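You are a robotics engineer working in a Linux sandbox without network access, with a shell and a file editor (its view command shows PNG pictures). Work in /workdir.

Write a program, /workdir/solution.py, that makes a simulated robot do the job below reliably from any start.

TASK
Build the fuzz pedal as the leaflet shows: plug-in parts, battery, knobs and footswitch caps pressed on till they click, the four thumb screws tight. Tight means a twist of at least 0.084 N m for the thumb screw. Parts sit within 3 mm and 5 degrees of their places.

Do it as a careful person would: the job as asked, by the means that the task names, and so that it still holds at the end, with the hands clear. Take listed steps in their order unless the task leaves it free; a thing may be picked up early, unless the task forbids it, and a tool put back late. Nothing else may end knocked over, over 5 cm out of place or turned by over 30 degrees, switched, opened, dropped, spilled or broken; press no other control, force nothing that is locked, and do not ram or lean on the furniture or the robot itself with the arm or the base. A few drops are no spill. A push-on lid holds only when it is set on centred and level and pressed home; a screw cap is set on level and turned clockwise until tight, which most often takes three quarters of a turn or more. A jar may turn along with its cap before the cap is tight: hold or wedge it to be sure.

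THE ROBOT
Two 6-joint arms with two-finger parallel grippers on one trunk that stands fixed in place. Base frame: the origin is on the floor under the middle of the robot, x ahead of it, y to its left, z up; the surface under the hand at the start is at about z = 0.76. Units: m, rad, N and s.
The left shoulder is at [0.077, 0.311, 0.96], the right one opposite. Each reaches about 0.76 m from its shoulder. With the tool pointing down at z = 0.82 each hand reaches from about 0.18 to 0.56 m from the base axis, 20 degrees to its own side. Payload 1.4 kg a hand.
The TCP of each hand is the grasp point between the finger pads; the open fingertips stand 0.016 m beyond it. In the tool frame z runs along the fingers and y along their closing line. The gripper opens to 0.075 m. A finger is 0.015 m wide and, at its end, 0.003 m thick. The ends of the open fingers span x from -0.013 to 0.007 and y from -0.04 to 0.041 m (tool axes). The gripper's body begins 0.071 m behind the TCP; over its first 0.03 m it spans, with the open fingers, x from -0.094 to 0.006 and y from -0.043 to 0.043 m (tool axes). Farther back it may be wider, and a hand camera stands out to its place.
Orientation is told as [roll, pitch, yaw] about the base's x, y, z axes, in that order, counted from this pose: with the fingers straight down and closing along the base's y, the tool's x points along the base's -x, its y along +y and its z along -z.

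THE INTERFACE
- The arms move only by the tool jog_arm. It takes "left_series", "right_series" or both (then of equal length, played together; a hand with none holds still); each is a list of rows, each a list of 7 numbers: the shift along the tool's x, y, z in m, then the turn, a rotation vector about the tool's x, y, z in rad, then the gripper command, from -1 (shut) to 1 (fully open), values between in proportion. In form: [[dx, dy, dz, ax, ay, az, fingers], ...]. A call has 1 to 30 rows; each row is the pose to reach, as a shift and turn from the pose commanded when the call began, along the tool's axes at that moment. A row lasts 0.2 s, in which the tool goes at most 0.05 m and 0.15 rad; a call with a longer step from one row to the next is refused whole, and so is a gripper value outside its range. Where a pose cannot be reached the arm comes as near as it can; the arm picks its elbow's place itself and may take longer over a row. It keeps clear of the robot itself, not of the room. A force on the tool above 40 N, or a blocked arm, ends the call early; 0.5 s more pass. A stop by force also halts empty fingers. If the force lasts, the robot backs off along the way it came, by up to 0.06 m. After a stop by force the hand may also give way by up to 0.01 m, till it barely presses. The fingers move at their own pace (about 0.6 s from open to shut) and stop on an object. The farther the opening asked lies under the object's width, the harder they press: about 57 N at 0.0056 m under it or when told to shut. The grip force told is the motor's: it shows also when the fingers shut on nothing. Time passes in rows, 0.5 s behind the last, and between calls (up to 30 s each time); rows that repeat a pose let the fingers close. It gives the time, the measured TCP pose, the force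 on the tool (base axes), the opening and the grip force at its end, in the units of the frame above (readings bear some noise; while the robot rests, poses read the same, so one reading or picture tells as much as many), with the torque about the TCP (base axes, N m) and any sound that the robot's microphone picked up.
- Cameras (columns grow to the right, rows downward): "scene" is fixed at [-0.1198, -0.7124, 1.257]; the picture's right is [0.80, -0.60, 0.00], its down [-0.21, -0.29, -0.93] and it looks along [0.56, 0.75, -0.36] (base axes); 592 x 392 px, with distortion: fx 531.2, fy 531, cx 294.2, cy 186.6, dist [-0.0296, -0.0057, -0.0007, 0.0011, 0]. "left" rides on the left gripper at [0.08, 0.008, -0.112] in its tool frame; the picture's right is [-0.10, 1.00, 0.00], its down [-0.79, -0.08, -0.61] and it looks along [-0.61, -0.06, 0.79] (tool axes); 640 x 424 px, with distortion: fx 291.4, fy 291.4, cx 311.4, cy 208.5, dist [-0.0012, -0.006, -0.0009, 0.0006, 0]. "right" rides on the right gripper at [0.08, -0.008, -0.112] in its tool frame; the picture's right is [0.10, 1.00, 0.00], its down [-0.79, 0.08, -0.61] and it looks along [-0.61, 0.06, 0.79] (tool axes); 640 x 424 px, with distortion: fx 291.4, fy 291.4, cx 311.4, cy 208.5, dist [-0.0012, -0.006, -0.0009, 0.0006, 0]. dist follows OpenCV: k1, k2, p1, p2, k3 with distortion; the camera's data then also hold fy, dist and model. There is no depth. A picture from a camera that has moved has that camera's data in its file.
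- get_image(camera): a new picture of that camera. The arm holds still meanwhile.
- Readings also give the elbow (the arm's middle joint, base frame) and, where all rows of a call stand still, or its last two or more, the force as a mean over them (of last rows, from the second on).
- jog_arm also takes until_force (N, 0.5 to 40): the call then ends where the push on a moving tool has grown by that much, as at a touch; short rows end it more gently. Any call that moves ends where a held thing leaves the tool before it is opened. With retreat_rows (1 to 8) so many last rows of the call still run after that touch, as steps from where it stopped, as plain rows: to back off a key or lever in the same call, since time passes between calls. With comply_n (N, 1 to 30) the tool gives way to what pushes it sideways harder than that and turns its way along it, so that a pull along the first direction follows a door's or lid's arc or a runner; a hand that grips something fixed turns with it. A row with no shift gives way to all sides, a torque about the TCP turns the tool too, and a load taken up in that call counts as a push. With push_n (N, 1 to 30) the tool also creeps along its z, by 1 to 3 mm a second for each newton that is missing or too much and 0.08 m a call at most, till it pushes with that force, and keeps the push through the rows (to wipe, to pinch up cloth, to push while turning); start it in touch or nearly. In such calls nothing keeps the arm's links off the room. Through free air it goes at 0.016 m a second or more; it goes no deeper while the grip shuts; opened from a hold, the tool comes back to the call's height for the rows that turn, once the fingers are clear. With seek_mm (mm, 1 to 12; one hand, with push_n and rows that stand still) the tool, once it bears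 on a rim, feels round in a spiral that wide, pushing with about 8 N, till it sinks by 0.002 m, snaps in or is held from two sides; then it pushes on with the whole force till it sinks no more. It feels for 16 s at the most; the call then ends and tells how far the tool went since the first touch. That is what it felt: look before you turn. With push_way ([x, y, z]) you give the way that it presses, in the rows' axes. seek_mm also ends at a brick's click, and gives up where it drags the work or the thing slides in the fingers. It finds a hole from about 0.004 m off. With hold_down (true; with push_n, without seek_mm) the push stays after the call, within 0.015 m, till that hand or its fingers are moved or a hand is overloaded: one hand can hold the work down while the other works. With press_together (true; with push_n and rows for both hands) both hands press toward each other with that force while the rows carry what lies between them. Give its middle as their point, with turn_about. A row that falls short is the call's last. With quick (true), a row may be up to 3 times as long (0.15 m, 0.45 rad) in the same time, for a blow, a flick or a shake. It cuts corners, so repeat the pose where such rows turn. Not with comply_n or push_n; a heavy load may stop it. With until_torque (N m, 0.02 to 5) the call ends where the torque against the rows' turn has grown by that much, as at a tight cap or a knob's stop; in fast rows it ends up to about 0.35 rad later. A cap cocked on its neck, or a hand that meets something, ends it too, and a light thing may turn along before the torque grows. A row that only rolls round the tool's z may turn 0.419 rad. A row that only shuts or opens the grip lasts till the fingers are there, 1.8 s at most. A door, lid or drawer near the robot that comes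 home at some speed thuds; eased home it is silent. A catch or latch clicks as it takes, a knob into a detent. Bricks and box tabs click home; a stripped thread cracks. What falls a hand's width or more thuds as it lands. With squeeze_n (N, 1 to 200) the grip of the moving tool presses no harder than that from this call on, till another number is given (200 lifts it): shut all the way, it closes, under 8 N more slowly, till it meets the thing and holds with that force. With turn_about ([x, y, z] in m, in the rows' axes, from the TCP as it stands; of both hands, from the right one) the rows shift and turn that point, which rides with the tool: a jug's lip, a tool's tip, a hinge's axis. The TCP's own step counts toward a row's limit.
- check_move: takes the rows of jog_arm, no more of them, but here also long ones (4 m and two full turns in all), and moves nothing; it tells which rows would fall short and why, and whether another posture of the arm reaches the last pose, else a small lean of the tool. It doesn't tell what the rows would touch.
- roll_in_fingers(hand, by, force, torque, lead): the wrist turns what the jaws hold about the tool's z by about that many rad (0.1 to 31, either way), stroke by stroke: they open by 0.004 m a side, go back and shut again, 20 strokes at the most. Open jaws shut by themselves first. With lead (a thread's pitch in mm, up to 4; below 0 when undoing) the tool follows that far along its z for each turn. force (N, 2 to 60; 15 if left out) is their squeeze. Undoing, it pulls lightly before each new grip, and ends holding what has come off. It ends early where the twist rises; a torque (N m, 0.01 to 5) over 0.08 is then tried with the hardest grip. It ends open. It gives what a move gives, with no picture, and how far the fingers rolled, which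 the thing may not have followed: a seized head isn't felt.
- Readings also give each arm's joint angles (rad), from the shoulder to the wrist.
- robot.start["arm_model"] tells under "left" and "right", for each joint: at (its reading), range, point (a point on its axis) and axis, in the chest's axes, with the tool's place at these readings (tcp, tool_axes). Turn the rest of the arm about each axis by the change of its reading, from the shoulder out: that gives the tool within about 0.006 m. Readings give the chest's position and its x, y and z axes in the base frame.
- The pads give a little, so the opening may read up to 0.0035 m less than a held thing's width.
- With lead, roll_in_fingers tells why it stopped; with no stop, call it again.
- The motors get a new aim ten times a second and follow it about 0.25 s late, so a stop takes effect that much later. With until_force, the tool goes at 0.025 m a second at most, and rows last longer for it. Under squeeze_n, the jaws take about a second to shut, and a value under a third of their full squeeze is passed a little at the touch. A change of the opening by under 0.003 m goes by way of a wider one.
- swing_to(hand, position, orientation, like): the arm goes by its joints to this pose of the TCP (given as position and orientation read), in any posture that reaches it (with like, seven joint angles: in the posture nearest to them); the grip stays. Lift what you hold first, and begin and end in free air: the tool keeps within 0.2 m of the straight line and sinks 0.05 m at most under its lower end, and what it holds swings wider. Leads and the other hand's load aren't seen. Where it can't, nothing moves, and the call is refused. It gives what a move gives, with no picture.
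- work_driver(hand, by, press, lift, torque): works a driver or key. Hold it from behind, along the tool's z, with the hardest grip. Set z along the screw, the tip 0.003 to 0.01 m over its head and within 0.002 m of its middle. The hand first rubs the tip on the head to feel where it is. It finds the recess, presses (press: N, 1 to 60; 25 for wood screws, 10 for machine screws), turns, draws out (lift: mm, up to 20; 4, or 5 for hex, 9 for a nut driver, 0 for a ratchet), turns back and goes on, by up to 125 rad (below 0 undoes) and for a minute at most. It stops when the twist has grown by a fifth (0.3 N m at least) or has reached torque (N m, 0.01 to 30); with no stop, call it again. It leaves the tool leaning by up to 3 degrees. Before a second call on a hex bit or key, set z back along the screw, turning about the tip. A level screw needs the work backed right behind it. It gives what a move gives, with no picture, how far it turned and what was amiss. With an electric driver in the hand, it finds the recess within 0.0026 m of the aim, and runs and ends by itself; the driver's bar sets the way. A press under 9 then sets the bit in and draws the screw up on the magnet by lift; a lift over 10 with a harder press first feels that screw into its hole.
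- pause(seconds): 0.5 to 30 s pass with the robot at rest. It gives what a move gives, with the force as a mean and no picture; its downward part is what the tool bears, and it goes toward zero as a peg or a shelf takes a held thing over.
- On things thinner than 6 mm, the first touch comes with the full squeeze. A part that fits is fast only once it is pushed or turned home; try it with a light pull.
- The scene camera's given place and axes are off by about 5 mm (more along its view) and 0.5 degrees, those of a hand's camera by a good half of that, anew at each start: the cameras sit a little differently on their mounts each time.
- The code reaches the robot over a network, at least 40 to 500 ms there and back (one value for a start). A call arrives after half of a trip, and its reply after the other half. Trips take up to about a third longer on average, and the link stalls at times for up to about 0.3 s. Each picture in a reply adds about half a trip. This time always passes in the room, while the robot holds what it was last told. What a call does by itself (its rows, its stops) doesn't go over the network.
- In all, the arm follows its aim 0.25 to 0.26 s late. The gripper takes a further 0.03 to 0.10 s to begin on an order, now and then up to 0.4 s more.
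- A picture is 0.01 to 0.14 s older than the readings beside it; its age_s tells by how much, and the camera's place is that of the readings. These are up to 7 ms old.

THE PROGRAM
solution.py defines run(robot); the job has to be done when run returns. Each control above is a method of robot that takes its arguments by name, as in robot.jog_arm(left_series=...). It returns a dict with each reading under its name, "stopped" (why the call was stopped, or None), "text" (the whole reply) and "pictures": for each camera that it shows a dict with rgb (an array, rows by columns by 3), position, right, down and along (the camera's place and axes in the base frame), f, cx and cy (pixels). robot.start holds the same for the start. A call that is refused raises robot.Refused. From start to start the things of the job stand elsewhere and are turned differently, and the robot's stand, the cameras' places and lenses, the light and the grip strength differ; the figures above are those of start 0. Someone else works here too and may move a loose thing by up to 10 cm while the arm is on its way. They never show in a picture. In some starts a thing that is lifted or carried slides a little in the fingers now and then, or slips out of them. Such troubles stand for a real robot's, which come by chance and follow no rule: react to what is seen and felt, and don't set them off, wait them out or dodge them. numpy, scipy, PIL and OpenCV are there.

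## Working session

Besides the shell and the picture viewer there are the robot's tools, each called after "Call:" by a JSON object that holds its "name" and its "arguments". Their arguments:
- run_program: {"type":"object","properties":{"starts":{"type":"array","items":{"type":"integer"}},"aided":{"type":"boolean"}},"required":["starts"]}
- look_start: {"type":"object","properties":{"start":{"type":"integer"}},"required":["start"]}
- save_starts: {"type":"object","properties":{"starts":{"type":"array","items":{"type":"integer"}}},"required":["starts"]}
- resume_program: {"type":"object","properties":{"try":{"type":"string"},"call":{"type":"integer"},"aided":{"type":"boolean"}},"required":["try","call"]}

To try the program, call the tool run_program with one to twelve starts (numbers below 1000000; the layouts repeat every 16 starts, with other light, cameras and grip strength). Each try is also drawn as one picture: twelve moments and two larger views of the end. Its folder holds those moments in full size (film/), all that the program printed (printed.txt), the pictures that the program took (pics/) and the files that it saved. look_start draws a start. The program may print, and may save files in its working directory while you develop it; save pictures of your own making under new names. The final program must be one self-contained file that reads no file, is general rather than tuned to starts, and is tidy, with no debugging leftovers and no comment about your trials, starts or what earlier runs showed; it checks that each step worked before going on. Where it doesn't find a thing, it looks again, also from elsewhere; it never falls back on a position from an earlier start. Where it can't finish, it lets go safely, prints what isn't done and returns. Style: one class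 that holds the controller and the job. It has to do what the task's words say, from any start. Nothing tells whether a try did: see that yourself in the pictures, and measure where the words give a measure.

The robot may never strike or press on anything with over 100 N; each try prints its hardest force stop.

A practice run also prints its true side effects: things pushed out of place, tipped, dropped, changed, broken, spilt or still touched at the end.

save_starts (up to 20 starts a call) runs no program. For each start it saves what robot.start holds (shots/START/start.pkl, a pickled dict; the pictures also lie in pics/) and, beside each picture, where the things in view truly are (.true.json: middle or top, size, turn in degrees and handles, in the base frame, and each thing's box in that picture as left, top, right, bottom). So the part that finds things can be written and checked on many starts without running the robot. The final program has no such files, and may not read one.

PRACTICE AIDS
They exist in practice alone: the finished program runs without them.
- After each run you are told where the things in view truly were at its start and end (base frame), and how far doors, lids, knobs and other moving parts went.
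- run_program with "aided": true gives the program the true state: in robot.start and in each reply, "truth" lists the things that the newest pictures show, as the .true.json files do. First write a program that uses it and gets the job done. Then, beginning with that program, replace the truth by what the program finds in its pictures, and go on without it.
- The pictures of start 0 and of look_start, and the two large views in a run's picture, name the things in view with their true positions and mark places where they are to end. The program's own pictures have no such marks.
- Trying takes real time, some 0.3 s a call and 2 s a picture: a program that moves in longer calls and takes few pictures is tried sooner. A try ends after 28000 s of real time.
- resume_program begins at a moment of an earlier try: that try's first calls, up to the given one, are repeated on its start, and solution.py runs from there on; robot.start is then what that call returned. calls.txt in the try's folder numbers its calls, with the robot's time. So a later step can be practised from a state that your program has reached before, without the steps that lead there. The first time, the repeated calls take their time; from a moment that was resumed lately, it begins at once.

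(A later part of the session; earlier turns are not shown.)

View /workdir/v/m8.png

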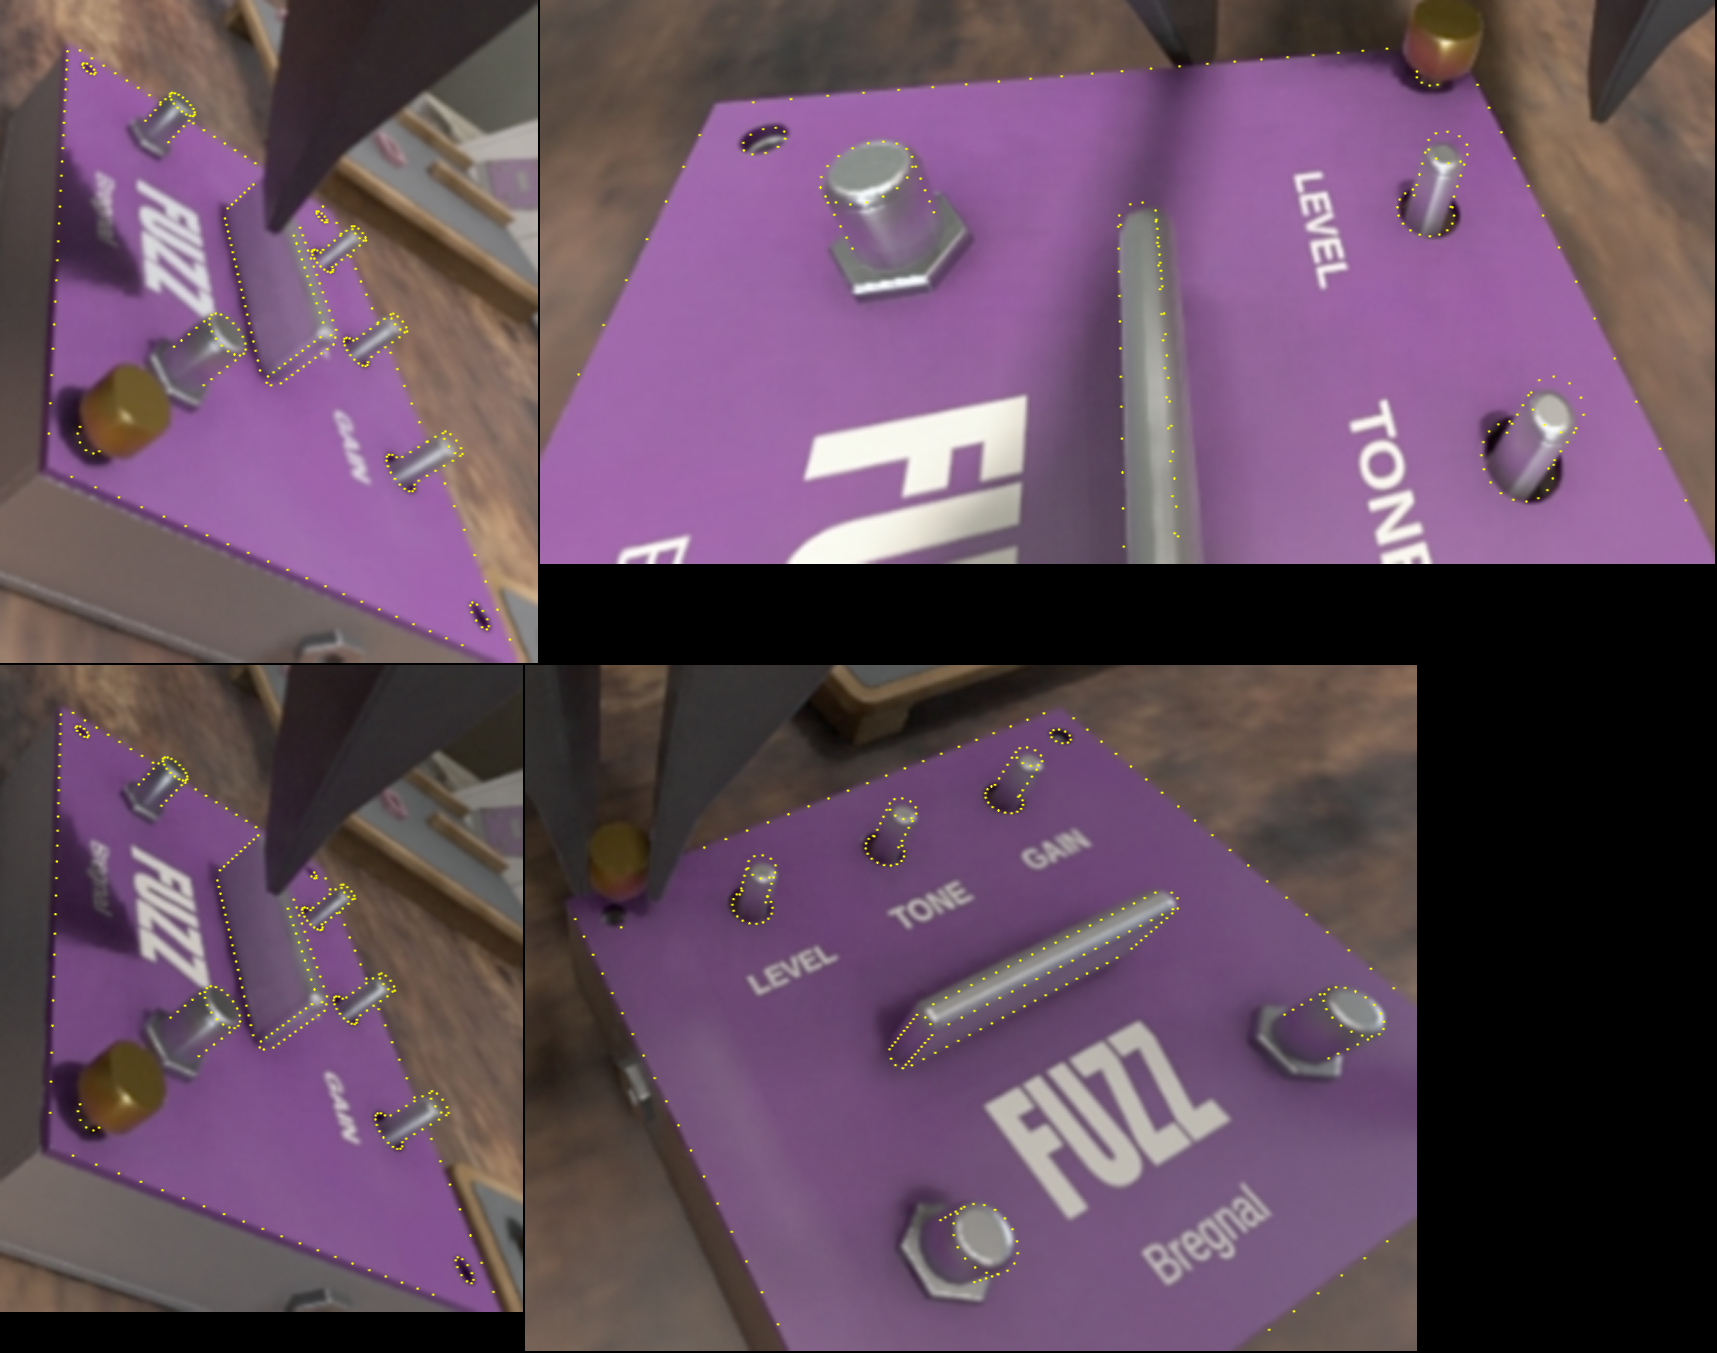

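```bash
cd /workdir/dev; cat > w8.py <<'E'
from runner import *
from multiprocessing import Pool
out=pickle.load(open('/workdir/cache/pedal_views.pkl','rb'))
for o in out:
    v=o[2]; v.rgb=v.rgb.astype(np.float32); down, across = np.gradient(np.sqrt(v.rgb + 8), axis=(0, 1))
    strongest = cv2.dilate((across ** 2 + down ** 2).sum(2), np.ones((3, 3)))[..., None]
    field = np.dstack([(across ** 2 - down ** 2).sum(2), 2 * (across * down).sum(2)]) / (strongest + 0.01)
    v.fields={0:cv2.GaussianBlur(1.5 * field, (0, 0), 0.7)}
P0=dict(hx=59.3,hy=72.7,th=2.0,rt=2.0,rl=29.7,rh=20,rx=0,sx=51,sy=64.5,sr=2.5,kx=41,ky=36,kr=4.4,fx=-29.8,fy=42.1,fr=4.6,fh=16.4,px=41.6,pr=2.9,ph=14.9)
def groups(p):
    p=Record(**p); g={}
    g['top']=rect(0,0,p.hx,p.hy,0); g['foot']=rect(0,0,p.hx,p.hy,-p.th)
    rb=box(p.rx,0,p.rt,p.rl,0,p.rh); g['ribtop']=rect(p.rx,0,p.rt,p.rl,p.rh); g['ribfoot']=rect(p.rx,0,p.rt,p.rl,0); g['ribup']=rb[5:9]
    g['holes']=[x for s in(-1,1) for t in (-1,1) for x in circle(t*p.sx,s*p.sy,p.sr,0)]
    g['kholes']=[x for s in(-1,0,1) for x in circle(p.kx,s*p.ky,p.kr,0)]
    st=[cylinder(p.fx,s*p.fy,p.fr,2.5,p.fh,foot=False) for s in(-1,1)]; g['stemflank']=[c[1] for c in st]; g['stemtop']=[c[2] for c in st]
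    sh=[cylinder(p.px,s*p.ky,p.pr,0,p.ph,foot=False) for s in(-1,0,1)]; g['shaftflank']=[c[1] for c in sh]; g['shafttop']=[c[2] for c in sh]
    solids=block(0,0,p.hx,p.hy,-p.th,0)+rb[:1]+[c[0] for c in st+sh]+peg(p.fx,p.fy,7,0,2.5)+peg(p.fx,-p.fy,7,0,2.5)+block(0,0,59,72.5,-39,-2)
    return g,solids
def shape(p,drop=()):
    g,s=groups(p); lab=np.array([i for i,(k,v) in enumerate(g.items()) if k not in drop for x in v for m in x.marks])
    return make_shape([x for k,v in g.items() if k not in drop for x in v]+s),lab,list(g)
def fitall(sh,poses): return [match([(o[2],o[3])],sh,p,doubt(0.4,0.4,0.3,0.3)) for o,p in zip(out,poses)]
def report(sh,lab,names,poses):
    A=[[] for n in names]
    for o,p in zip(out,poses):
        m=seen_marks(o[2],sh,p,o[3]); a=edge_agreement(m,p[:3,3],np.zeros((1,6)),0)[0]
        for i,x in zip(lab[m.index],a): A[i].append(x)
    return {n:(round(np.mean(a),2),len(a)//len(out)) for n,a in zip(names,A) if a}
def score(args):
    p,drop,poses=args; sh,lab,names=shape(p,drop); t=0
    for o,q in zip(out,poses):
        m=seen_marks(o[2],sh,q,o[3]); t+=(edge_agreement(m,q[:3,3],np.zeros((1,6)),0)[0]-0.2)@lone_share(m)
    return t/len(out)
if __name__=='__main__':
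    drop=tuple(sys.argv[1:]); p=dict(P0); poses=[o[4] for o in out]
    for it in range(5):
        sh,lab,names=shape(p,drop); F=fitall(sh,poses); poses=[f.pose for f in F]
        print(it,round(np.mean([f.merit for f in F]),1),round(np.mean([f.support for f in F]),3),report(sh,lab,names,poses) if it in(0,4) else '',flush=True)
        if it==4: break
        for k in p:
            if k in('hy','rx'): continue
            ds=np.array([-1.6,-0.8,-0.3,0,0.3,0.8,1.6]) if it==0 else np.array([-0.4,-0.15,0,0.15,0.4])
            s=[score(({**p,k:p[k]+d},drop,poses)) if p[k]+d>0.3 or p[k]<0 else -9 for d in ds]; p[k]=round(p[k]+ds[np.argmax(s)],2)
        print({k:float(v) for k,v in p.items()},flush=True)
E
(time python3 w8.py foot > /tmp/a.txt) 2>&1 | grep real & python3 w8.py > /tmp/b.txt; wait; sed 's/np.float32//g' /tmp/a.txt /tmp/b.txt
```

```text
real	4m16.157s
0 77.9 0.586 {'top': ((0.93), 52), 'ribtop': ((0.75), 34), 'ribfoot': ((0.71), 17), 'ribup': ((0.44), 20), 'holes': ((0.5), 15), 'kholes': ((0.48), 35), 'stemflank': ((0.47), 11), 'stemtop': ((0.43), 19), 'shaftflank': ((0.43), 24), 'shafttop': ((0.16), 24)}
{'hx': 59.3, 'hy': 72.7, 'th': 0.4, 'rt': 2.0, 'rl': 29.7, 'rh': 19.7, 'rx': 0.0, 'sx': 51.3, 'sy': 64.5, 'sr': 2.8, 'kx': 41.0, 'ky': 36.0, 'kr': 4.7, 'fx': -29.8, 'fy': 42.1, 'fr': 4.6, 'fh': 16.7, 'px': 40.8, 'pr': 2.6, 'ph': 14.1}
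1 83.3 0.617 
{'hx': 59.3, 'hy': 72.7, 'th': 0.4, 'rt': 2.0, 'rl': 29.7, 'rh': 19.55, 'rx': 0.0, 'sx': 51.15, 'sy': 64.65, 'sr': 2.8, 'kx': 41.15, 'ky': 36.0, 'kr': 4.85, 'fx': -29.95, 'fy': 42.1, 'fr': 4.45, 'fh': 16.7, 'px': 40.65, 'pr': 2.6, 'ph': 13.7}
2 84.6 0.625 
{'hx': 59.3, 'hy': 72.7, 'th': 0.4, 'rt': 2.0, 'rl': 29.7, 'rh': 19.55, 'rx': 0.0, 'sx': 51.15, 'sy': 64.65, 'sr': 2.8, 'kx': 41.3, 'ky': 36.0, 'kr': 4.85, 'fx': -29.95, 'fy': 42.1, 'fr': 4.45, 'fh': 16.7, 'px': 40.8, 'pr': 2.6, 'ph': 13.55}
3 84.8 0.627 
{'hx': 59.3, 'hy': 72.7, 'th': 0.4, 'rt': 2.0, 'rl': 29.7, 'rh': 19.4, 'rx': 0.0, 'sx': 51.15, 'sy': 64.65, 'sr': 2.8, 'kx': 41.3, 'ky': 36.0, 'kr': 4.85, 'fx': -29.95, 'fy': 42.1, 'fr': 4.45, 'fh': 16.7, 'px': 40.8, 'pr': 2.6, 'ph': 13.55}
4 84.8 0.627 {'top': ((0.92), 53), 'ribtop': ((0.77), 34), 'ribfoot': ((0.71), 17), 'ribup': ((0.45), 20), 'holes': ((0.51), 15), 'kholes': ((0.55), 37), 'stemflank': ((0.43), 11), 'stemtop': ((0.47), 19), 'shaftflank': ((0.45), 24), 'shafttop': ((0.39), 24)}
0 79.0 0.594 {'top': ((0.92), 52), 'foot': ((0.77), 13), 'ribtop': ((0.75), 34), 'ribfoot': ((0.71), 17), 'ribup': ((0.44), 20), 'holes': ((0.5), 15), 'kholes': ((0.47), 35), 'stemflank': ((0.47), 11), 'stemtop': ((0.43), 19), 'shaftflank': ((0.43), 24), 'shafttop': ((0.16), 24)}
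{'hx': 59.3, 'hy': 72.7, 'th': 2.3, 'rt': 2.0, 'rl': 29.7, 'rh': 19.7, 'rx': 0.0, 'sx': 51.0, 'sy': 64.5, 'sr': 2.8, 'kx': 41.0, 'ky': 36.0, 'kr': 4.7, 'fx': -29.8, 'fy': 42.1, 'fr': 4.6, 'fh': 16.7, 'px': 40.8, 'pr': 2.6, 'ph': 14.1}
1 84.6 0.623 
{'hx': 59.3, 'hy': 72.7, 'th': 2.45, 'rt': 2.0, 'rl': 29.7, 'rh': 19.55, 'rx': 0.0, 'sx': 51.15, 'sy': 64.65, 'sr': 2.8, 'kx': 41.15, 'ky': 36.0, 'kr': 4.85, 'fx': -29.95, 'fy': 42.1, 'fr': 4.45, 'fh': 16.7, 'px': 40.65, 'pr': 2.6, 'ph': 13.7}
2 86.1 0.631 
{'hx': 59.3, 'hy': 72.7, 'th': 2.6, 'rt': 2.0, 'rl': 29.7, 'rh': 19.4, 'rx': 0.0, 'sx': 51.15, 'sy': 64.65, 'sr': 2.8, 'kx': 41.3, 'ky': 36.0, 'kr': 4.85, 'fx': -29.95, 'fy': 42.1, 'fr': 4.45, 'fh': 16.7, 'px': 40.8, 'pr': 2.6, 'ph': 13.55}
3 86.5 0.633 
{'hx': 59.3, 'hy': 72.7, 'th': 2.75, 'rt': 2.0, 'rl': 29.7, 'rh': 19.4, 'rx': 0.0, 'sx': 51.15, 'sy': 64.65, 'sr': 2.8, 'kx': 41.3, 'ky': 36.0, 'kr': 4.85, 'fx': -29.95, 'fy': 42.1, 'fr': 4.45, 'fh': 16.7, 'px': 40.8, 'pr': 2.6, 'ph': 13.55}
4 86.6 0.632 {'top': ((0.92), 53), 'foot': ((0.74), 12), 'ribtop': ((0.77), 34), 'ribfoot': ((0.71), 17), 'ribup': ((0.45), 20), 'holes': ((0.51), 15), 'kholes': ((0.54), 37), 'stemflank': ((0.43), 11), 'stemtop': ((0.47), 19), 'shaftflank': ((0.45), 24), 'shafttop': ((0.39), 24)}
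```

```bash
cd /workdir/dev; python3 - <<'E'
s=open('w8.py').read()
s=s.replace("P0=dict(hx=59.3,hy=72.7,th=2.0,rt=2.0,rl=29.7,rh=20,rx=0,sx=51,sy=64.5,sr=2.5,kx=41,ky=36,kr=4.4,fx=-29.8,fy=42.1,fr=4.6,fh=16.4,px=41.6,pr=2.9,ph=14.9)",
"P0=dict(hx=59.3,hy=72.7,th=3.0,rt=2.0,rf=2.8,rlf=30,rl=29.7,rh=19.4,rx=0,sx=51.1,sy=64.6,sr=2.7,kx=41.2,ky=36,kr=4.7,fx=-29.9,fy=42.1,fr=4.5,fh=16.6,px=41,pr=2.7,ph=13.6)")
s=s.replace("g['ribfoot']=rect(p.rx,0,p.rt,p.rl,0)","g['ribfoot']=rect(p.rx,0,p.rf,p.rlf,0)")
s=s.replace("t+=(edge_agreement(m,q[:3,3],np.zeros((1,6)),0)[0]-0.2)@lone_share(m)","t+=(nearest_edges(m,0.6)[1]-0.2)@lone_share(m)")
s=s.replace("np.array([-1.6,-0.8,-0.3,0,0.3,0.8,1.6])","np.array([-0.8,-0.3,0,0.3,0.8])").replace("range(5)","range(4)").replace("it==4","it==3").replace("it in(0,4)","it in(0,3)")
open('w8.py','w').write(s)
E
python3 w8.py > /tmp/b.txt & python3 w8.py foot ribup > /tmp/a.txt; wait; sed 's/np.float32//g' /tmp/a.txt /tmp/b.txt
```

```text
0 82.3 0.637 {'top': ((0.93), 53), 'ribtop': ((0.78), 34), 'ribfoot': ((0.61), 18), 'holes': ((0.52), 15), 'kholes': ((0.55), 37), 'stemflank': ((0.45), 11), 'stemtop': ((0.46), 20), 'shaftflank': ((0.47), 24), 'shafttop': ((0.37), 24)}
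{'hx': 59.3, 'hy': 72.7, 'th': 2.2, 'rt': 2.0, 'rf': 2.0, 'rlf': 30.0, 'rl': 29.7, 'rh': 19.4, 'rx': 0.0, 'sx': 51.1, 'sy': 64.6, 'sr': 2.7, 'kx': 41.2, 'ky': 36.0, 'kr': 4.7, 'fx': -29.9, 'fy': 42.1, 'fr': 4.5, 'fh': 16.6, 'px': 40.7, 'pr': 2.4, 'ph': 13.9}
1 82.7 0.637 
{'hx': 59.3, 'hy': 72.7, 'th': 1.8, 'rt': 2.0, 'rf': 2.0, 'rlf': 30.15, 'rl': 29.7, 'rh': 19.4, 'rx': 0.0, 'sx': 51.25, 'sy': 64.6, 'sr': 2.7, 'kx': 41.35, 'ky': 36.0, 'kr': 4.85, 'fx': -29.9, 'fy': 42.1, 'fr': 4.5, 'fh': 16.6, 'px': 40.55, 'pr': 2.4, 'ph': 13.9}
2 82.9 0.636 
{'hx': 59.3, 'hy': 72.7, 'th': 1.4, 'rt': 2.0, 'rf': 2.0, 'rlf': 30.0, 'rl': 29.85, 'rh': 19.4, 'rx': 0.0, 'sx': 51.25, 'sy': 64.6, 'sr': 2.7, 'kx': 41.35, 'ky': 36.0, 'kr': 4.85, 'fx': -29.9, 'fy': 42.1, 'fr': 4.5, 'fh': 16.6, 'px': 40.55, 'pr': 2.4, 'ph': 13.9}
3 82.9 0.636 {'top': ((0.93), 53), 'ribtop': ((0.77), 33), 'ribfoot': ((0.7), 17), 'holes': ((0.52), 15), 'kholes': ((0.53), 38), 'stemflank': ((0.45), 11), 'stemtop': ((0.47), 19), 'shaftflank': ((0.42), 24), 'shafttop': ((0.39), 24)}
0 85.2 0.624 {'top': ((0.93), 53), 'foot': ((0.7), 11), 'ribtop': ((0.78), 34), 'ribfoot': ((0.61), 18), 'ribup': ((0.43), 20), 'holes': ((0.52), 15), 'kholes': ((0.55), 37), 'stemflank': ((0.45), 11), 'stemtop': ((0.46), 19), 'shaftflank': ((0.47), 24), 'shafttop': ((0.37), 24)}
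{'hx': 59.3, 'hy': 72.7, 'th': 2.7, 'rt': 2.0, 'rf': 2.0, 'rlf': 30.0, 'rl': 29.7, 'rh': 19.4, 'rx': 0.0, 'sx': 51.1, 'sy': 64.6, 'sr': 2.7, 'kx': 41.2, 'ky': 36.0, 'kr': 4.7, 'fx': -29.9, 'fy': 42.1, 'fr': 4.5, 'fh': 16.6, 'px': 41.0, 'pr': 2.7, 'ph': 13.3}
1 86.1 0.633 
{'hx': 59.3, 'hy': 72.7, 'th': 2.7, 'rt': 2.0, 'rf': 2.0, 'rlf': 29.6, 'rl': 29.7, 'rh': 19.4, 'rx': 0.0, 'sx': 51.25, 'sy': 64.6, 'sr': 2.7, 'kx': 41.35, 'ky': 36.0, 'kr': 4.85, 'fx': -30.05, 'fy': 42.1, 'fr': 4.5, 'fh': 16.6, 'px': 41.0, 'pr': 2.7, 'ph': 13.15}
2 86.6 0.635 
{'hx': 59.3, 'hy': 72.7, 'th': 2.7, 'rt': 2.0, 'rf': 2.0, 'rlf': 29.45, 'rl': 29.7, 'rh': 19.4, 'rx': 0.0, 'sx': 51.25, 'sy': 64.6, 'sr': 2.7, 'kx': 41.35, 'ky': 36.15, 'kr': 4.85, 'fx': -30.05, 'fy': 42.1, 'fr': 4.5, 'fh': 16.6, 'px': 41.0, 'pr': 2.7, 'ph': 13.0}
3 86.6 0.635 {'top': ((0.92), 53), 'foot': ((0.75), 12), 'ribtop': ((0.77), 34), 'ribfoot': ((0.7), 17), 'ribup': ((0.45), 20), 'holes': ((0.52), 14), 'kholes': ((0.55), 37), 'stemflank': ((0.44), 11), 'stemtop': ((0.47), 19), 'shaftflank': ((0.47), 24), 'shafttop': ((0.38), 24)}
```

```bash
cd /workdir; cat dev/ed.py; cat > dev/e5.py <<'E'
from ed import *
sub('c_kit','''    parts = box(0, 0, 59.3, 72.7, -2, 0, "purple", foot=False) + box(0, 0, 2, 29.7, 0, 20)
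    for side in (-1, 1):
        parts += circle(51, side * 64.5, 2.5, 0) + circle(-51, side * 64.5, 2.5, 0) + circle(41, side * 36, 4.4, 0)
        parts += cylinder(-29.8, side * 42.1, 4.6, 2.5, 16.4, foot=False) + peg(-29.8, side * 42.1, 7, 0, 2.5)
        parts += block(-29.8, side * 42.1, 6, 6, -13, -2)
    return parts + circle(41, 0, 4.4, 0)''','''    parts = box(0, 0, 59.3, 72.7, -2.7, 0, "purple") + box(0, 0, 2, 29.7, 0, 19.4)
    for side in (-1, 1):
        parts += circle(51.2, side * 64.6, 2.7, 0) + circle(-51.2, side * 64.6, 2.7, 0) + circle(41.3, side * 36, 4.8, 0)
        parts += cylinder(-30, side * 42.1, 4.5, 2.5, 16.6, foot=False) + peg(-30, side * 42.1, 7, 0, 2.5)
        parts += block(-30, side * 42.1, 6, 6, -13, -2)
    return parts + circle(41.3, 0, 4.8, 0)''')
sub('c_kit','cylinder(41.6, y, 2.9, 0, 14.9, foot=False)','cylinder(41, y, 2.7, 0, 13.4, foot=False)')
sub('c_kit','block(0, 0, 59, 72.5, -39, -2)','block(0, 0, 59, 72.5, -40, -2.7)')
sub('c_kit','"panel": [((0, 0, 10), (2, 29.7, 10), "xy")], "pedal": [((0, 0, 10), (2, 29.7, 10), "xy")],','"panel": [((0, 0, 10), (3, 30, 10), "xy")], "pedal": [((0, 0, 10), (3, 30, 10), "xy")],')
sub('c_const','"pedal": 0.039','"pedal": 0.04')
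sub('h_job','[(0, 0, 37)]','[(0, 0, 38)]')
sub('h_job','(51 * x, 64.5 * y, -4.5)','(51.2 * x, 64.6 * y, -4.5)')
sub('h_job','[(41.6, y, 1) for','[(41.2, y, 1) for')
sub('h_job','[(-29.8, y, 9) for','[(-30, y, 9) for')
sub('b_sight','''            grey = view.rgb.mean(2)
            around = cv2.medianBlur(grey[::4, ::4].astype(np.uint8), 11 if colour == "silver" else 21)
            light = np.log((grey + 8) / (cv2.resize(around, tuple(view.size)) + 8.0))
''','''            around = cv2.medianBlur(view.rgb[::4, ::4].astype(np.uint8), 11 if colour == "silver" else 21)
            around = cv2.resize(around, tuple(view.size)) + 8.0
            light = np.log((view.rgb.mean(2) + 8) / around.mean(2))
''')
sub('b_sight','''            sureness *= 1 - ramp(np.linalg.norm(hue, axis=2), 0.22, 0.42)
''','''            sureness *= 1 - ramp(np.linalg.norm(hue, axis=2), 0.22, 0.42)
            if colour in ("silver", "sheen"):
                sureness *= 1 - cv2.dilate(ramp(hue[..., 0] - np.log(around[..., 0] / around[..., 1]), 0.08, 0.16), np.ones((3, 3)))
''')
E
cat > dev/w9.py <<'E'
"""rank of the true transistors in the survey"""
from w1 import *
from multiprocessing import Pool
def one(d):
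    try: b,L=labelled(d)
    except Exception as e: return d+' '+repr(e)
    ts=[t for t in b.left.parts if t.name=='transistor']
    for t in ts: t.pose=None; t.tilt=0
    o=''
    for t in ts:
        r=b.candidates(t,b.views[1:],b.left.tray.pose[:2,3],(0.115,0.105))
        dist=lambda f:[np.linalg.norm((apply(f.pose,t.shape.middle)-p)[:2]) for p,_ in L]
        best=[max([(round(f.merit),round(tilt_of(f.pose)/DEG)) for f in r if dist(f)[i]<0.011],default=None) for i in range(len(L))]
        false=[(round(f.merit),tuple((apply(inverse(b.left.tray.pose),f.pose[:3,3])*1000).round().astype(int).tolist())) for f in r if min(dist(f))>0.011][:1]
        o+=f' true {best} false {false} |'
        if r: b.put(t,b.table,r[0].pose,r[0].doubt)
    return d[-11:]+o
with Pool(2) as p:
    for s in p.imap(one,sorted(glob.glob('/workdir/runs/025_*'))+sorted(glob.glob('/workdir/runs/024_*'))): print(s,flush=True)
E
cd dev; time python3 w9.py
```

```text
def sub(p,*pairs):
    p=p if '/' in p else '/workdir/src/'+p+'.py'; s=open(p).read()
    for a,b in zip(pairs[::2],pairs[1::2]):
        assert s.count(a)==1,(s.count(a),a); s=s.replace(a,b)
    open(p,'w').write(s)
def cut(p,start,end,new):
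    p=p if '/' in p else '/workdir/src/'+p+'.py'; s=open(p).read()
    assert s.count(start)==1,(s.count(start),start); i=s.index(start); j=s.index(end,i+1) if end else len(s)
    open(p,'w').write(s[:i]+new+s[j:])
025_start32 true [(18, 2), (19, 3)] false [(9, (-17, -55, 3))] | true [(18, 2), None] false [(9, (-17, -55, 3))] |
025_start35 true [(18, 2), (16, 2)] false [(5, (104, 41, 4))] | true [None, (16, 2)] false [(5, (104, 41, 4))] |
025_start37 true [(17, 1), (12, 1)] false [(9, (-30, -45, 5))] | true [None, (12, 1)] false [(9, (-30, -45, 5))] |
025_start38 true [(25, 3), (13, 4)] false [(8, (-66, 6, 6))] | true [None, (13, 4)] false [(8, (-66, 6, 6))] |
025_start39 true [(1, 1), (5, 96)] false [(13, (-67, 9, 5))] | true [(1, 1), (5, 96)] false [(10, (-19, -40, 5))] |
025_start41 true [(8, 3), (34, 90)] false [(13, (-68, -9, 5))] | true [(8, 3), None] false [(13, (-68, -9, 5))] |
025_start42 true [(7, 158), None] false [(18, (-60, -28, -1))] | true [(7, 158), None] false [(10, (-18, -57, 3))] |
025_start43 true [(8, 5), (18, 1)] false [(7, (-18, -40, 4))] | true [(8, 5), None] false [(12, (100, -53, 5))] |
025_start44 true [(23, 3), (7, 1)] false [(3, (100, 41, 6))] | true [None, (7, 1)] false [(3, (100, 41, 6))] |
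025_start45 true [(14, 6), (9, 90)] false [(14, (-66, 9, 5))] | true [(14, 6), (9, 90)] false [(12, (-18, -40, 5))] |
025_start46 true [(31, 2), (17, 3)] false [(3, (94, -93, 0))] | true [None, (17, 3)] false [(4, (86, 22, 16))] |
025_start47 true [(18, 2), (22, 2)] false [(3, (-18, -57, 4))] | true [(18, 2), None] false [(3, (-18, -57, 4))] |
/024_start1 true [(31, 3), (18, 2)] false [(11, (-17, -55, 4))] | true [None, (18, 2)] false [(11, (-17, -55, 4))] |
024_start10 true [(11, 90), None] false [(20, (-60, -28, 0))] | true [(11, 90), None] false [(5, (-17, -41, 4))] |
024_start11 true [(4, 16), (21, 4)] false [(17, (-67, 10, 4))] | true [(4, 16), None] false [(18, (-67, -9, 3))] |
024_start13 true [(12, 4), (6, 90)] false [(15, (-67, 9, 5))] | true [(12, 4), (6, 90)] false [(10, (-19, -39, 5))] |
024_start14 true [(23, 1), (16, 4)] false [(13, (-32, -51, 4))] | true [None, (16, 4)] false [(13, (-32, -51, 4))] |
024_start15 true [(16, 1), (28, 3)] false [(2, (98, -93, -1))] | true [(16, 1), None] false [(2, (98, -93, -1))] |
/024_start2 true [(27, 3), (18, 3)] false [(12, (-67, -9, 4))] | true [None, (18, 3)] false [(12, (-67, -9, 4))] |
/024_start3 true [(18, 2), (16, 2)] false [(6, (100, 41, 6))] | true [None, (16, 2)] false [(6, (100, 41, 6))] |
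/024_start4 true [(22, 4), (15, 1)] false [(10, (-67, 8, 4))] | true [None, (15, 1)] false [(10, (-67, 8, 4))] |
/024_start6 true [(26, 2), (16, 5)] false [(7, (-68, 9, 6))] | true [None, (16, 5)] false [(11, (-67, -9, 4))] |
/024_start8 true [(15, 174)] false [(21, (-4, -9, -1))] | true [(15, 174)] false [(8, (-18, -58, 4))] |
/024_start9 true [(9, 5), (33, 90)] false [(9, (-67, 9, 5))] | true [(9, 5), None] false [(9, (-67, 9, 5))] |
real	2m22.011s
user	4m12.619s
sys	0m16.141s
```

```bash
cd /workdir/dev; python3 e5.py; python3 w9.py
```

```text
025_start32 true [(18, 2), (18, 3)] false [(2, (108, 53, 6))] | true [(18, 2), None] false [(2, (108, 53, 6))] |
025_start35 true [(18, 2), (16, 2)] false [(4, (102, 42, 5))] | true [None, (16, 2)] false [(4, (102, 42, 5))] |
025_start37 true [(17, 1), (12, 1)] false [(2, (104, 66, -1))] | true [None, (12, 1)] false [(2, (104, 66, -1))] |
025_start38 true [(24, 0), (12, 4)] false [(3, (94, -95, -1))] | true [None, (12, 4)] false [(3, (94, -95, -1))] |
025_start39 true [(-3, 79), (5, 96)] false [(4, (89, -16, 13))] | true [(-3, 79), (-5, 10)] false [(4, (89, -16, 13))] |
025_start41 true [(8, 3), (32, 90)] false [(2, (105, 57, 1))] | true [(8, 3), None] false [(2, (105, 57, 1))] |
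025_start42 true [(7, 158), None] false [(18, (-60, -28, -1))] | true [(7, 158), None] false [(1, (78, 82, 1))] |
025_start43 true [(8, 5), (18, 1)] false [(13, (100, -53, 5))] | true [(8, 5), None] false [(13, (100, -53, 5))] |
025_start44 true [(23, 1), (7, 1)] false [(3, (88, -14, 12))] | true [None, (7, 1)] false [(3, (88, -14, 12))] |
025_start45 true [(12, 6), (10, 180)] false [(3, (-89, -89, 5))] | true [None, (10, 180)] false [(3, (-89, -89, 5))] |
025_start46 true [(28, 2), (16, 3)] false [(3, (94, -93, 0))] | true [None, (16, 3)] false [(3, (94, -93, 0))] |
025_start47 true [(18, 1), (20, 2)] false [(2, (110, 60, 5))] | true [(18, 1), None] false [(3, (80, 84, -1))] |
/024_start1 true [(31, 3), (18, 2)] false [(2, (96, -94, 1))] | true [None, (18, 2)] false [(2, (96, -94, 1))] |
024_start10 true [(10, 90), None] false [(18, (-60, -28, 0))] | true [(10, 90), None] false [(3, (77, 82, 1))] |
024_start11 true [(4, 101), (21, 2)] false [(8, (101, -55, 4))] | true [(4, 101), None] false [(8, (101, -55, 4))] |
024_start13 true [(11, 4), (2, 90)] false [(0, (-87, -90, 4))] | true [None, (2, 90)] false [(1, (97, -70, 5))] |
024_start14 true [(22, 4), (15, 4)] false [(2, (101, 71, 1))] | true [None, (15, 4)] false [(2, (101, 71, 1))] |
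024_start15 true [(16, 1), (27, 1)] false [(3, (90, -18, 12))] | true [(16, 1), None] false [(3, (90, -18, 12))] |
/024_start2 true [(23, 2), (18, 3)] false [(4, (3, -89, 7))] | true [None, (18, 3)] false [(4, (3, -89, 7))] |
/024_start3 true [(17, 2), (15, 2)] false [(3, (103, 45, 6))] | true [None, (15, 2)] false [(4, (95, -98, 0))] |
/024_start4 true [(22, 4), (15, 1)] false [(0, (38, 82, -1))] | true [None, (15, 1)] false [(0, (38, 82, -1))] |
/024_start6 true [(24, 2), (15, 5)] false [(2, (78, 81, 1))] | true [None, (15, 5)] false [(2, (102, 40, 4))] |
/024_start8 true [(16, 174)] false [(21, (-4, -9, -1))] | true [(16, 174)] false [(3, (94, -95, -1))] |
/024_start9 true [(8, 5), (32, 90)] false [(4, (94, -96, 0))] | true [(8, 5), None] false [(4, (94, -96, 0))] |
```

```bash
cd /workdir/dev; cat > w10.py <<'E'
from w1 import *
from multiprocessing import Pool
def one(a):
    f,L=a; b=thaw(f); t,views,a=b.extra
    if len(a)>2 or len(views)>6: return []
    ps_=[p for p,_ in L if (np.abs(p[:2]-a[0])<a[1]).all()]
    if not ps_: return []
    r=b.candidates(t,views,*a); o=[]
    dist=lambda f:[np.linalg.norm((apply(f.pose,t.shape.middle)-p)[:2]) for p in ps_]
    best=[max([(round(f.merit),round(tilt_of(f.pose)/DEG),round(float(f.support),2),round(float(f.tinted),2)) for f in r if dist(f)[i]<0.011],default=None) for i in range(len(ps_))]
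    print(f[-26:-15],np.round(a[0],2),best,'false',[round(f.merit) for f in r if min(dist(f))>0.011][:1],flush=True)
    for p in ps_:
        for v in views:
            c=project(v,p)
            if inside(v,c,25):
                bx=np.r_[c-24,c+24].astype(int); im=overlay(b,v,[],2.5,bx,0.7); cv2.putText(im,f[-26:-15][-6:]+f' {np.linalg.norm(p-v.pose[:3,3])*100:.0f}',(2,12),0,0.4,(255,255,255)); o.append(im)
    return o
jobs=[]
for d in ('025_start39','025_start45'):
    d='/workdir/runs/'+d; b,L=labelled(d)
    jobs+=[(f,L) for f in sorted(glob.glob(d+'/ca*_transistor.pkl'),key=lambda f:int(os.path.basename(f)[2:].split('_')[0])) if int(os.path.basename(f)[2:].split('_')[0])<520]
with Pool(2) as p: ims=sum(p.map(one,jobs,1),[])
tile(ims[:60],15,'/workdir/v/m9.png')
E
python3 w10.py
```

```text
art39/ca386 [0.61 0.13] [None, (4, 179, 0.17, 0.18)] false [6]
art45/ca337 [0.49 0.18] [(-2, 75, 0.09, 0.17)] false [3]
art45/ca402 [0.51 0.12] [None] false [3]
art45/ca479 [0.61 0.12] [None, (9, 180, 0.17, 0.29)] false [3]
```

View /workdir/v/m9.png

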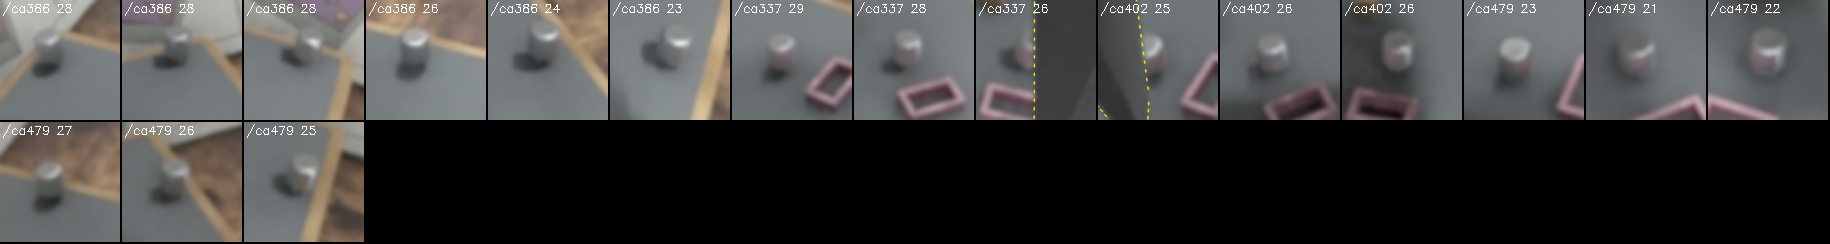

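```bash
cd /workdir/dev; cat > w11.py <<'E'
from w1 import *
def votes_for(b,thing,pictures,middle,half,rises,how):
    xs, ys = (np.arange(-each, each, 2 * MM) + centre for centre, each in zip(middle, half))
    grid = np.stack(np.meshgrid(xs, ys, [0.0], indexing="ij"), -1)[:, :, 0]
    ground = b.ground(grid.reshape(-1, 3), thing).reshape(grid.shape[:2])
    size, votes = thing.shape.reach / (2 * MM), []
    for rise in rises:
        grid[..., 2] = ground + rise*MM
        total, voters = np.zeros((2, *grid.shape[:2]), np.float32)
        for picture in pictures:
            pixels = project(picture.view, grid)
            free = sample((~picture.hidden).astype(np.float32), pixels)
            total += free * np.log(sample(cv2.blur(picture.any_tint, (3, 3)), pixels) + 0.1)
            voters += free
        votes.append(cv2.GaussianBlur(np.exp((total - 0.7) / (voters + 0.3)), (0, 0), size / 3))
    votes=how(votes,0)
    peaks = (votes == cv2.dilate(votes, np.ones((int(size) // 2 * 2 + 1,) * 2))) & (votes > 0.13)
    return grid[peaks][np.argsort(-votes[peaks])],-np.sort(-votes[peaks]),votes
cases=[]
for d in ('025_start39','025_start45','025_start41','025_start43','025_start44','025_start37','025_start38','024_start11','024_start13'):
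    d='/workdir/runs/'+d; b,L=labelled(d); t=b.left.parts[-1]; cases.append((d[-11:],b,t,b.views[1:],b.left.tray.pose[:2,3],(0.115,0.105),L))
    for f in {'39':[386],'45':[479]}.get(d[-2:],[]):
        b=thaw(f'{d}/ca{f}_transistor.pkl'); t,views,a=b.extra; cases.append((d[-2:]+f' ca{f}',b,t,views,*a,L))
ims=[]
for nm,b,t,views,mid,half,L in cases:
    for x in b.left.parts[-2:]: x.pose=None
    P=[b.free_tints(v,t) for v in views]; o=''
    for rises,how in (((5,11.2),np.max),((5,8.5),np.max),((7,),np.max),((4,11),np.min)):
        sp,vs,V=votes_for(b,t,P,mid,half,rises,how)
        o+=' | '+' '.join(next((f'{i}:{vs[i]:.2f}' for i,s in enumerate(sp) if np.linalg.norm((s-p)[:2])<0.008),'-') for p,_ in L)
        if rises==(7,): ims.append(cv2.applyColorMap(cv2.resize((np.clip(V[::-1,::-1],0,0.7)/0.7*255).astype(np.uint8),None,fx=2.5,fy=2.5),cv2.COLORMAP_INFERNO))
    print(nm,o)
tile(ims,6,'/workdir/v/m10.png')
E
python3 w11.py
```

```text
025_start39  | - 1:0.76 | 1:0.83 2:0.76 | 0:0.83 1:0.76 | - 1:0.64
39 ca386  | 1:0.83 3:0.76 | 6:0.49 2:0.76 | - 2:0.73 | - 2:0.65
025_start45  | 0:0.73 1:0.67 | 0:0.73 2:0.64 | 0:0.73 1:0.62 | 0:0.62 1:0.58
45 ca479  | 4:0.62 2:0.74 | 3:0.63 2:0.75 | 3:0.63 1:0.75 | 3:0.56 1:0.65
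025_start41  | 1:0.82 2:0.81 | 0:0.82 1:0.81 | 0:0.81 1:0.79 | 0:0.79 1:0.76
025_start43  | 0:0.86 3:0.75 | 0:0.86 2:0.74 | 0:0.86 2:0.72 | 0:0.82 1:0.65
025_start44  | 1:0.77 0:0.84 | 1:0.78 0:0.84 | 1:0.77 0:0.84 | 1:0.73 0:0.77
025_start37  | 0:0.87 1:0.82 | 0:0.87 1:0.82 | 0:0.87 1:0.81 | 0:0.81 1:0.77
025_start38  | 2:0.75 0:0.83 | 3:0.71 0:0.83 | 3:0.68 0:0.84 | 4:0.60 0:0.79
024_start11  | 0:0.81 3:0.73 | 0:0.82 3:0.72 | 0:0.81 3:0.71 | 0:0.76 3:0.63
024_start13  | 0:0.82 1:0.58 | 0:0.82 3:0.56 | 0:0.81 2:0.54 | 0:0.70 1:0.54
```

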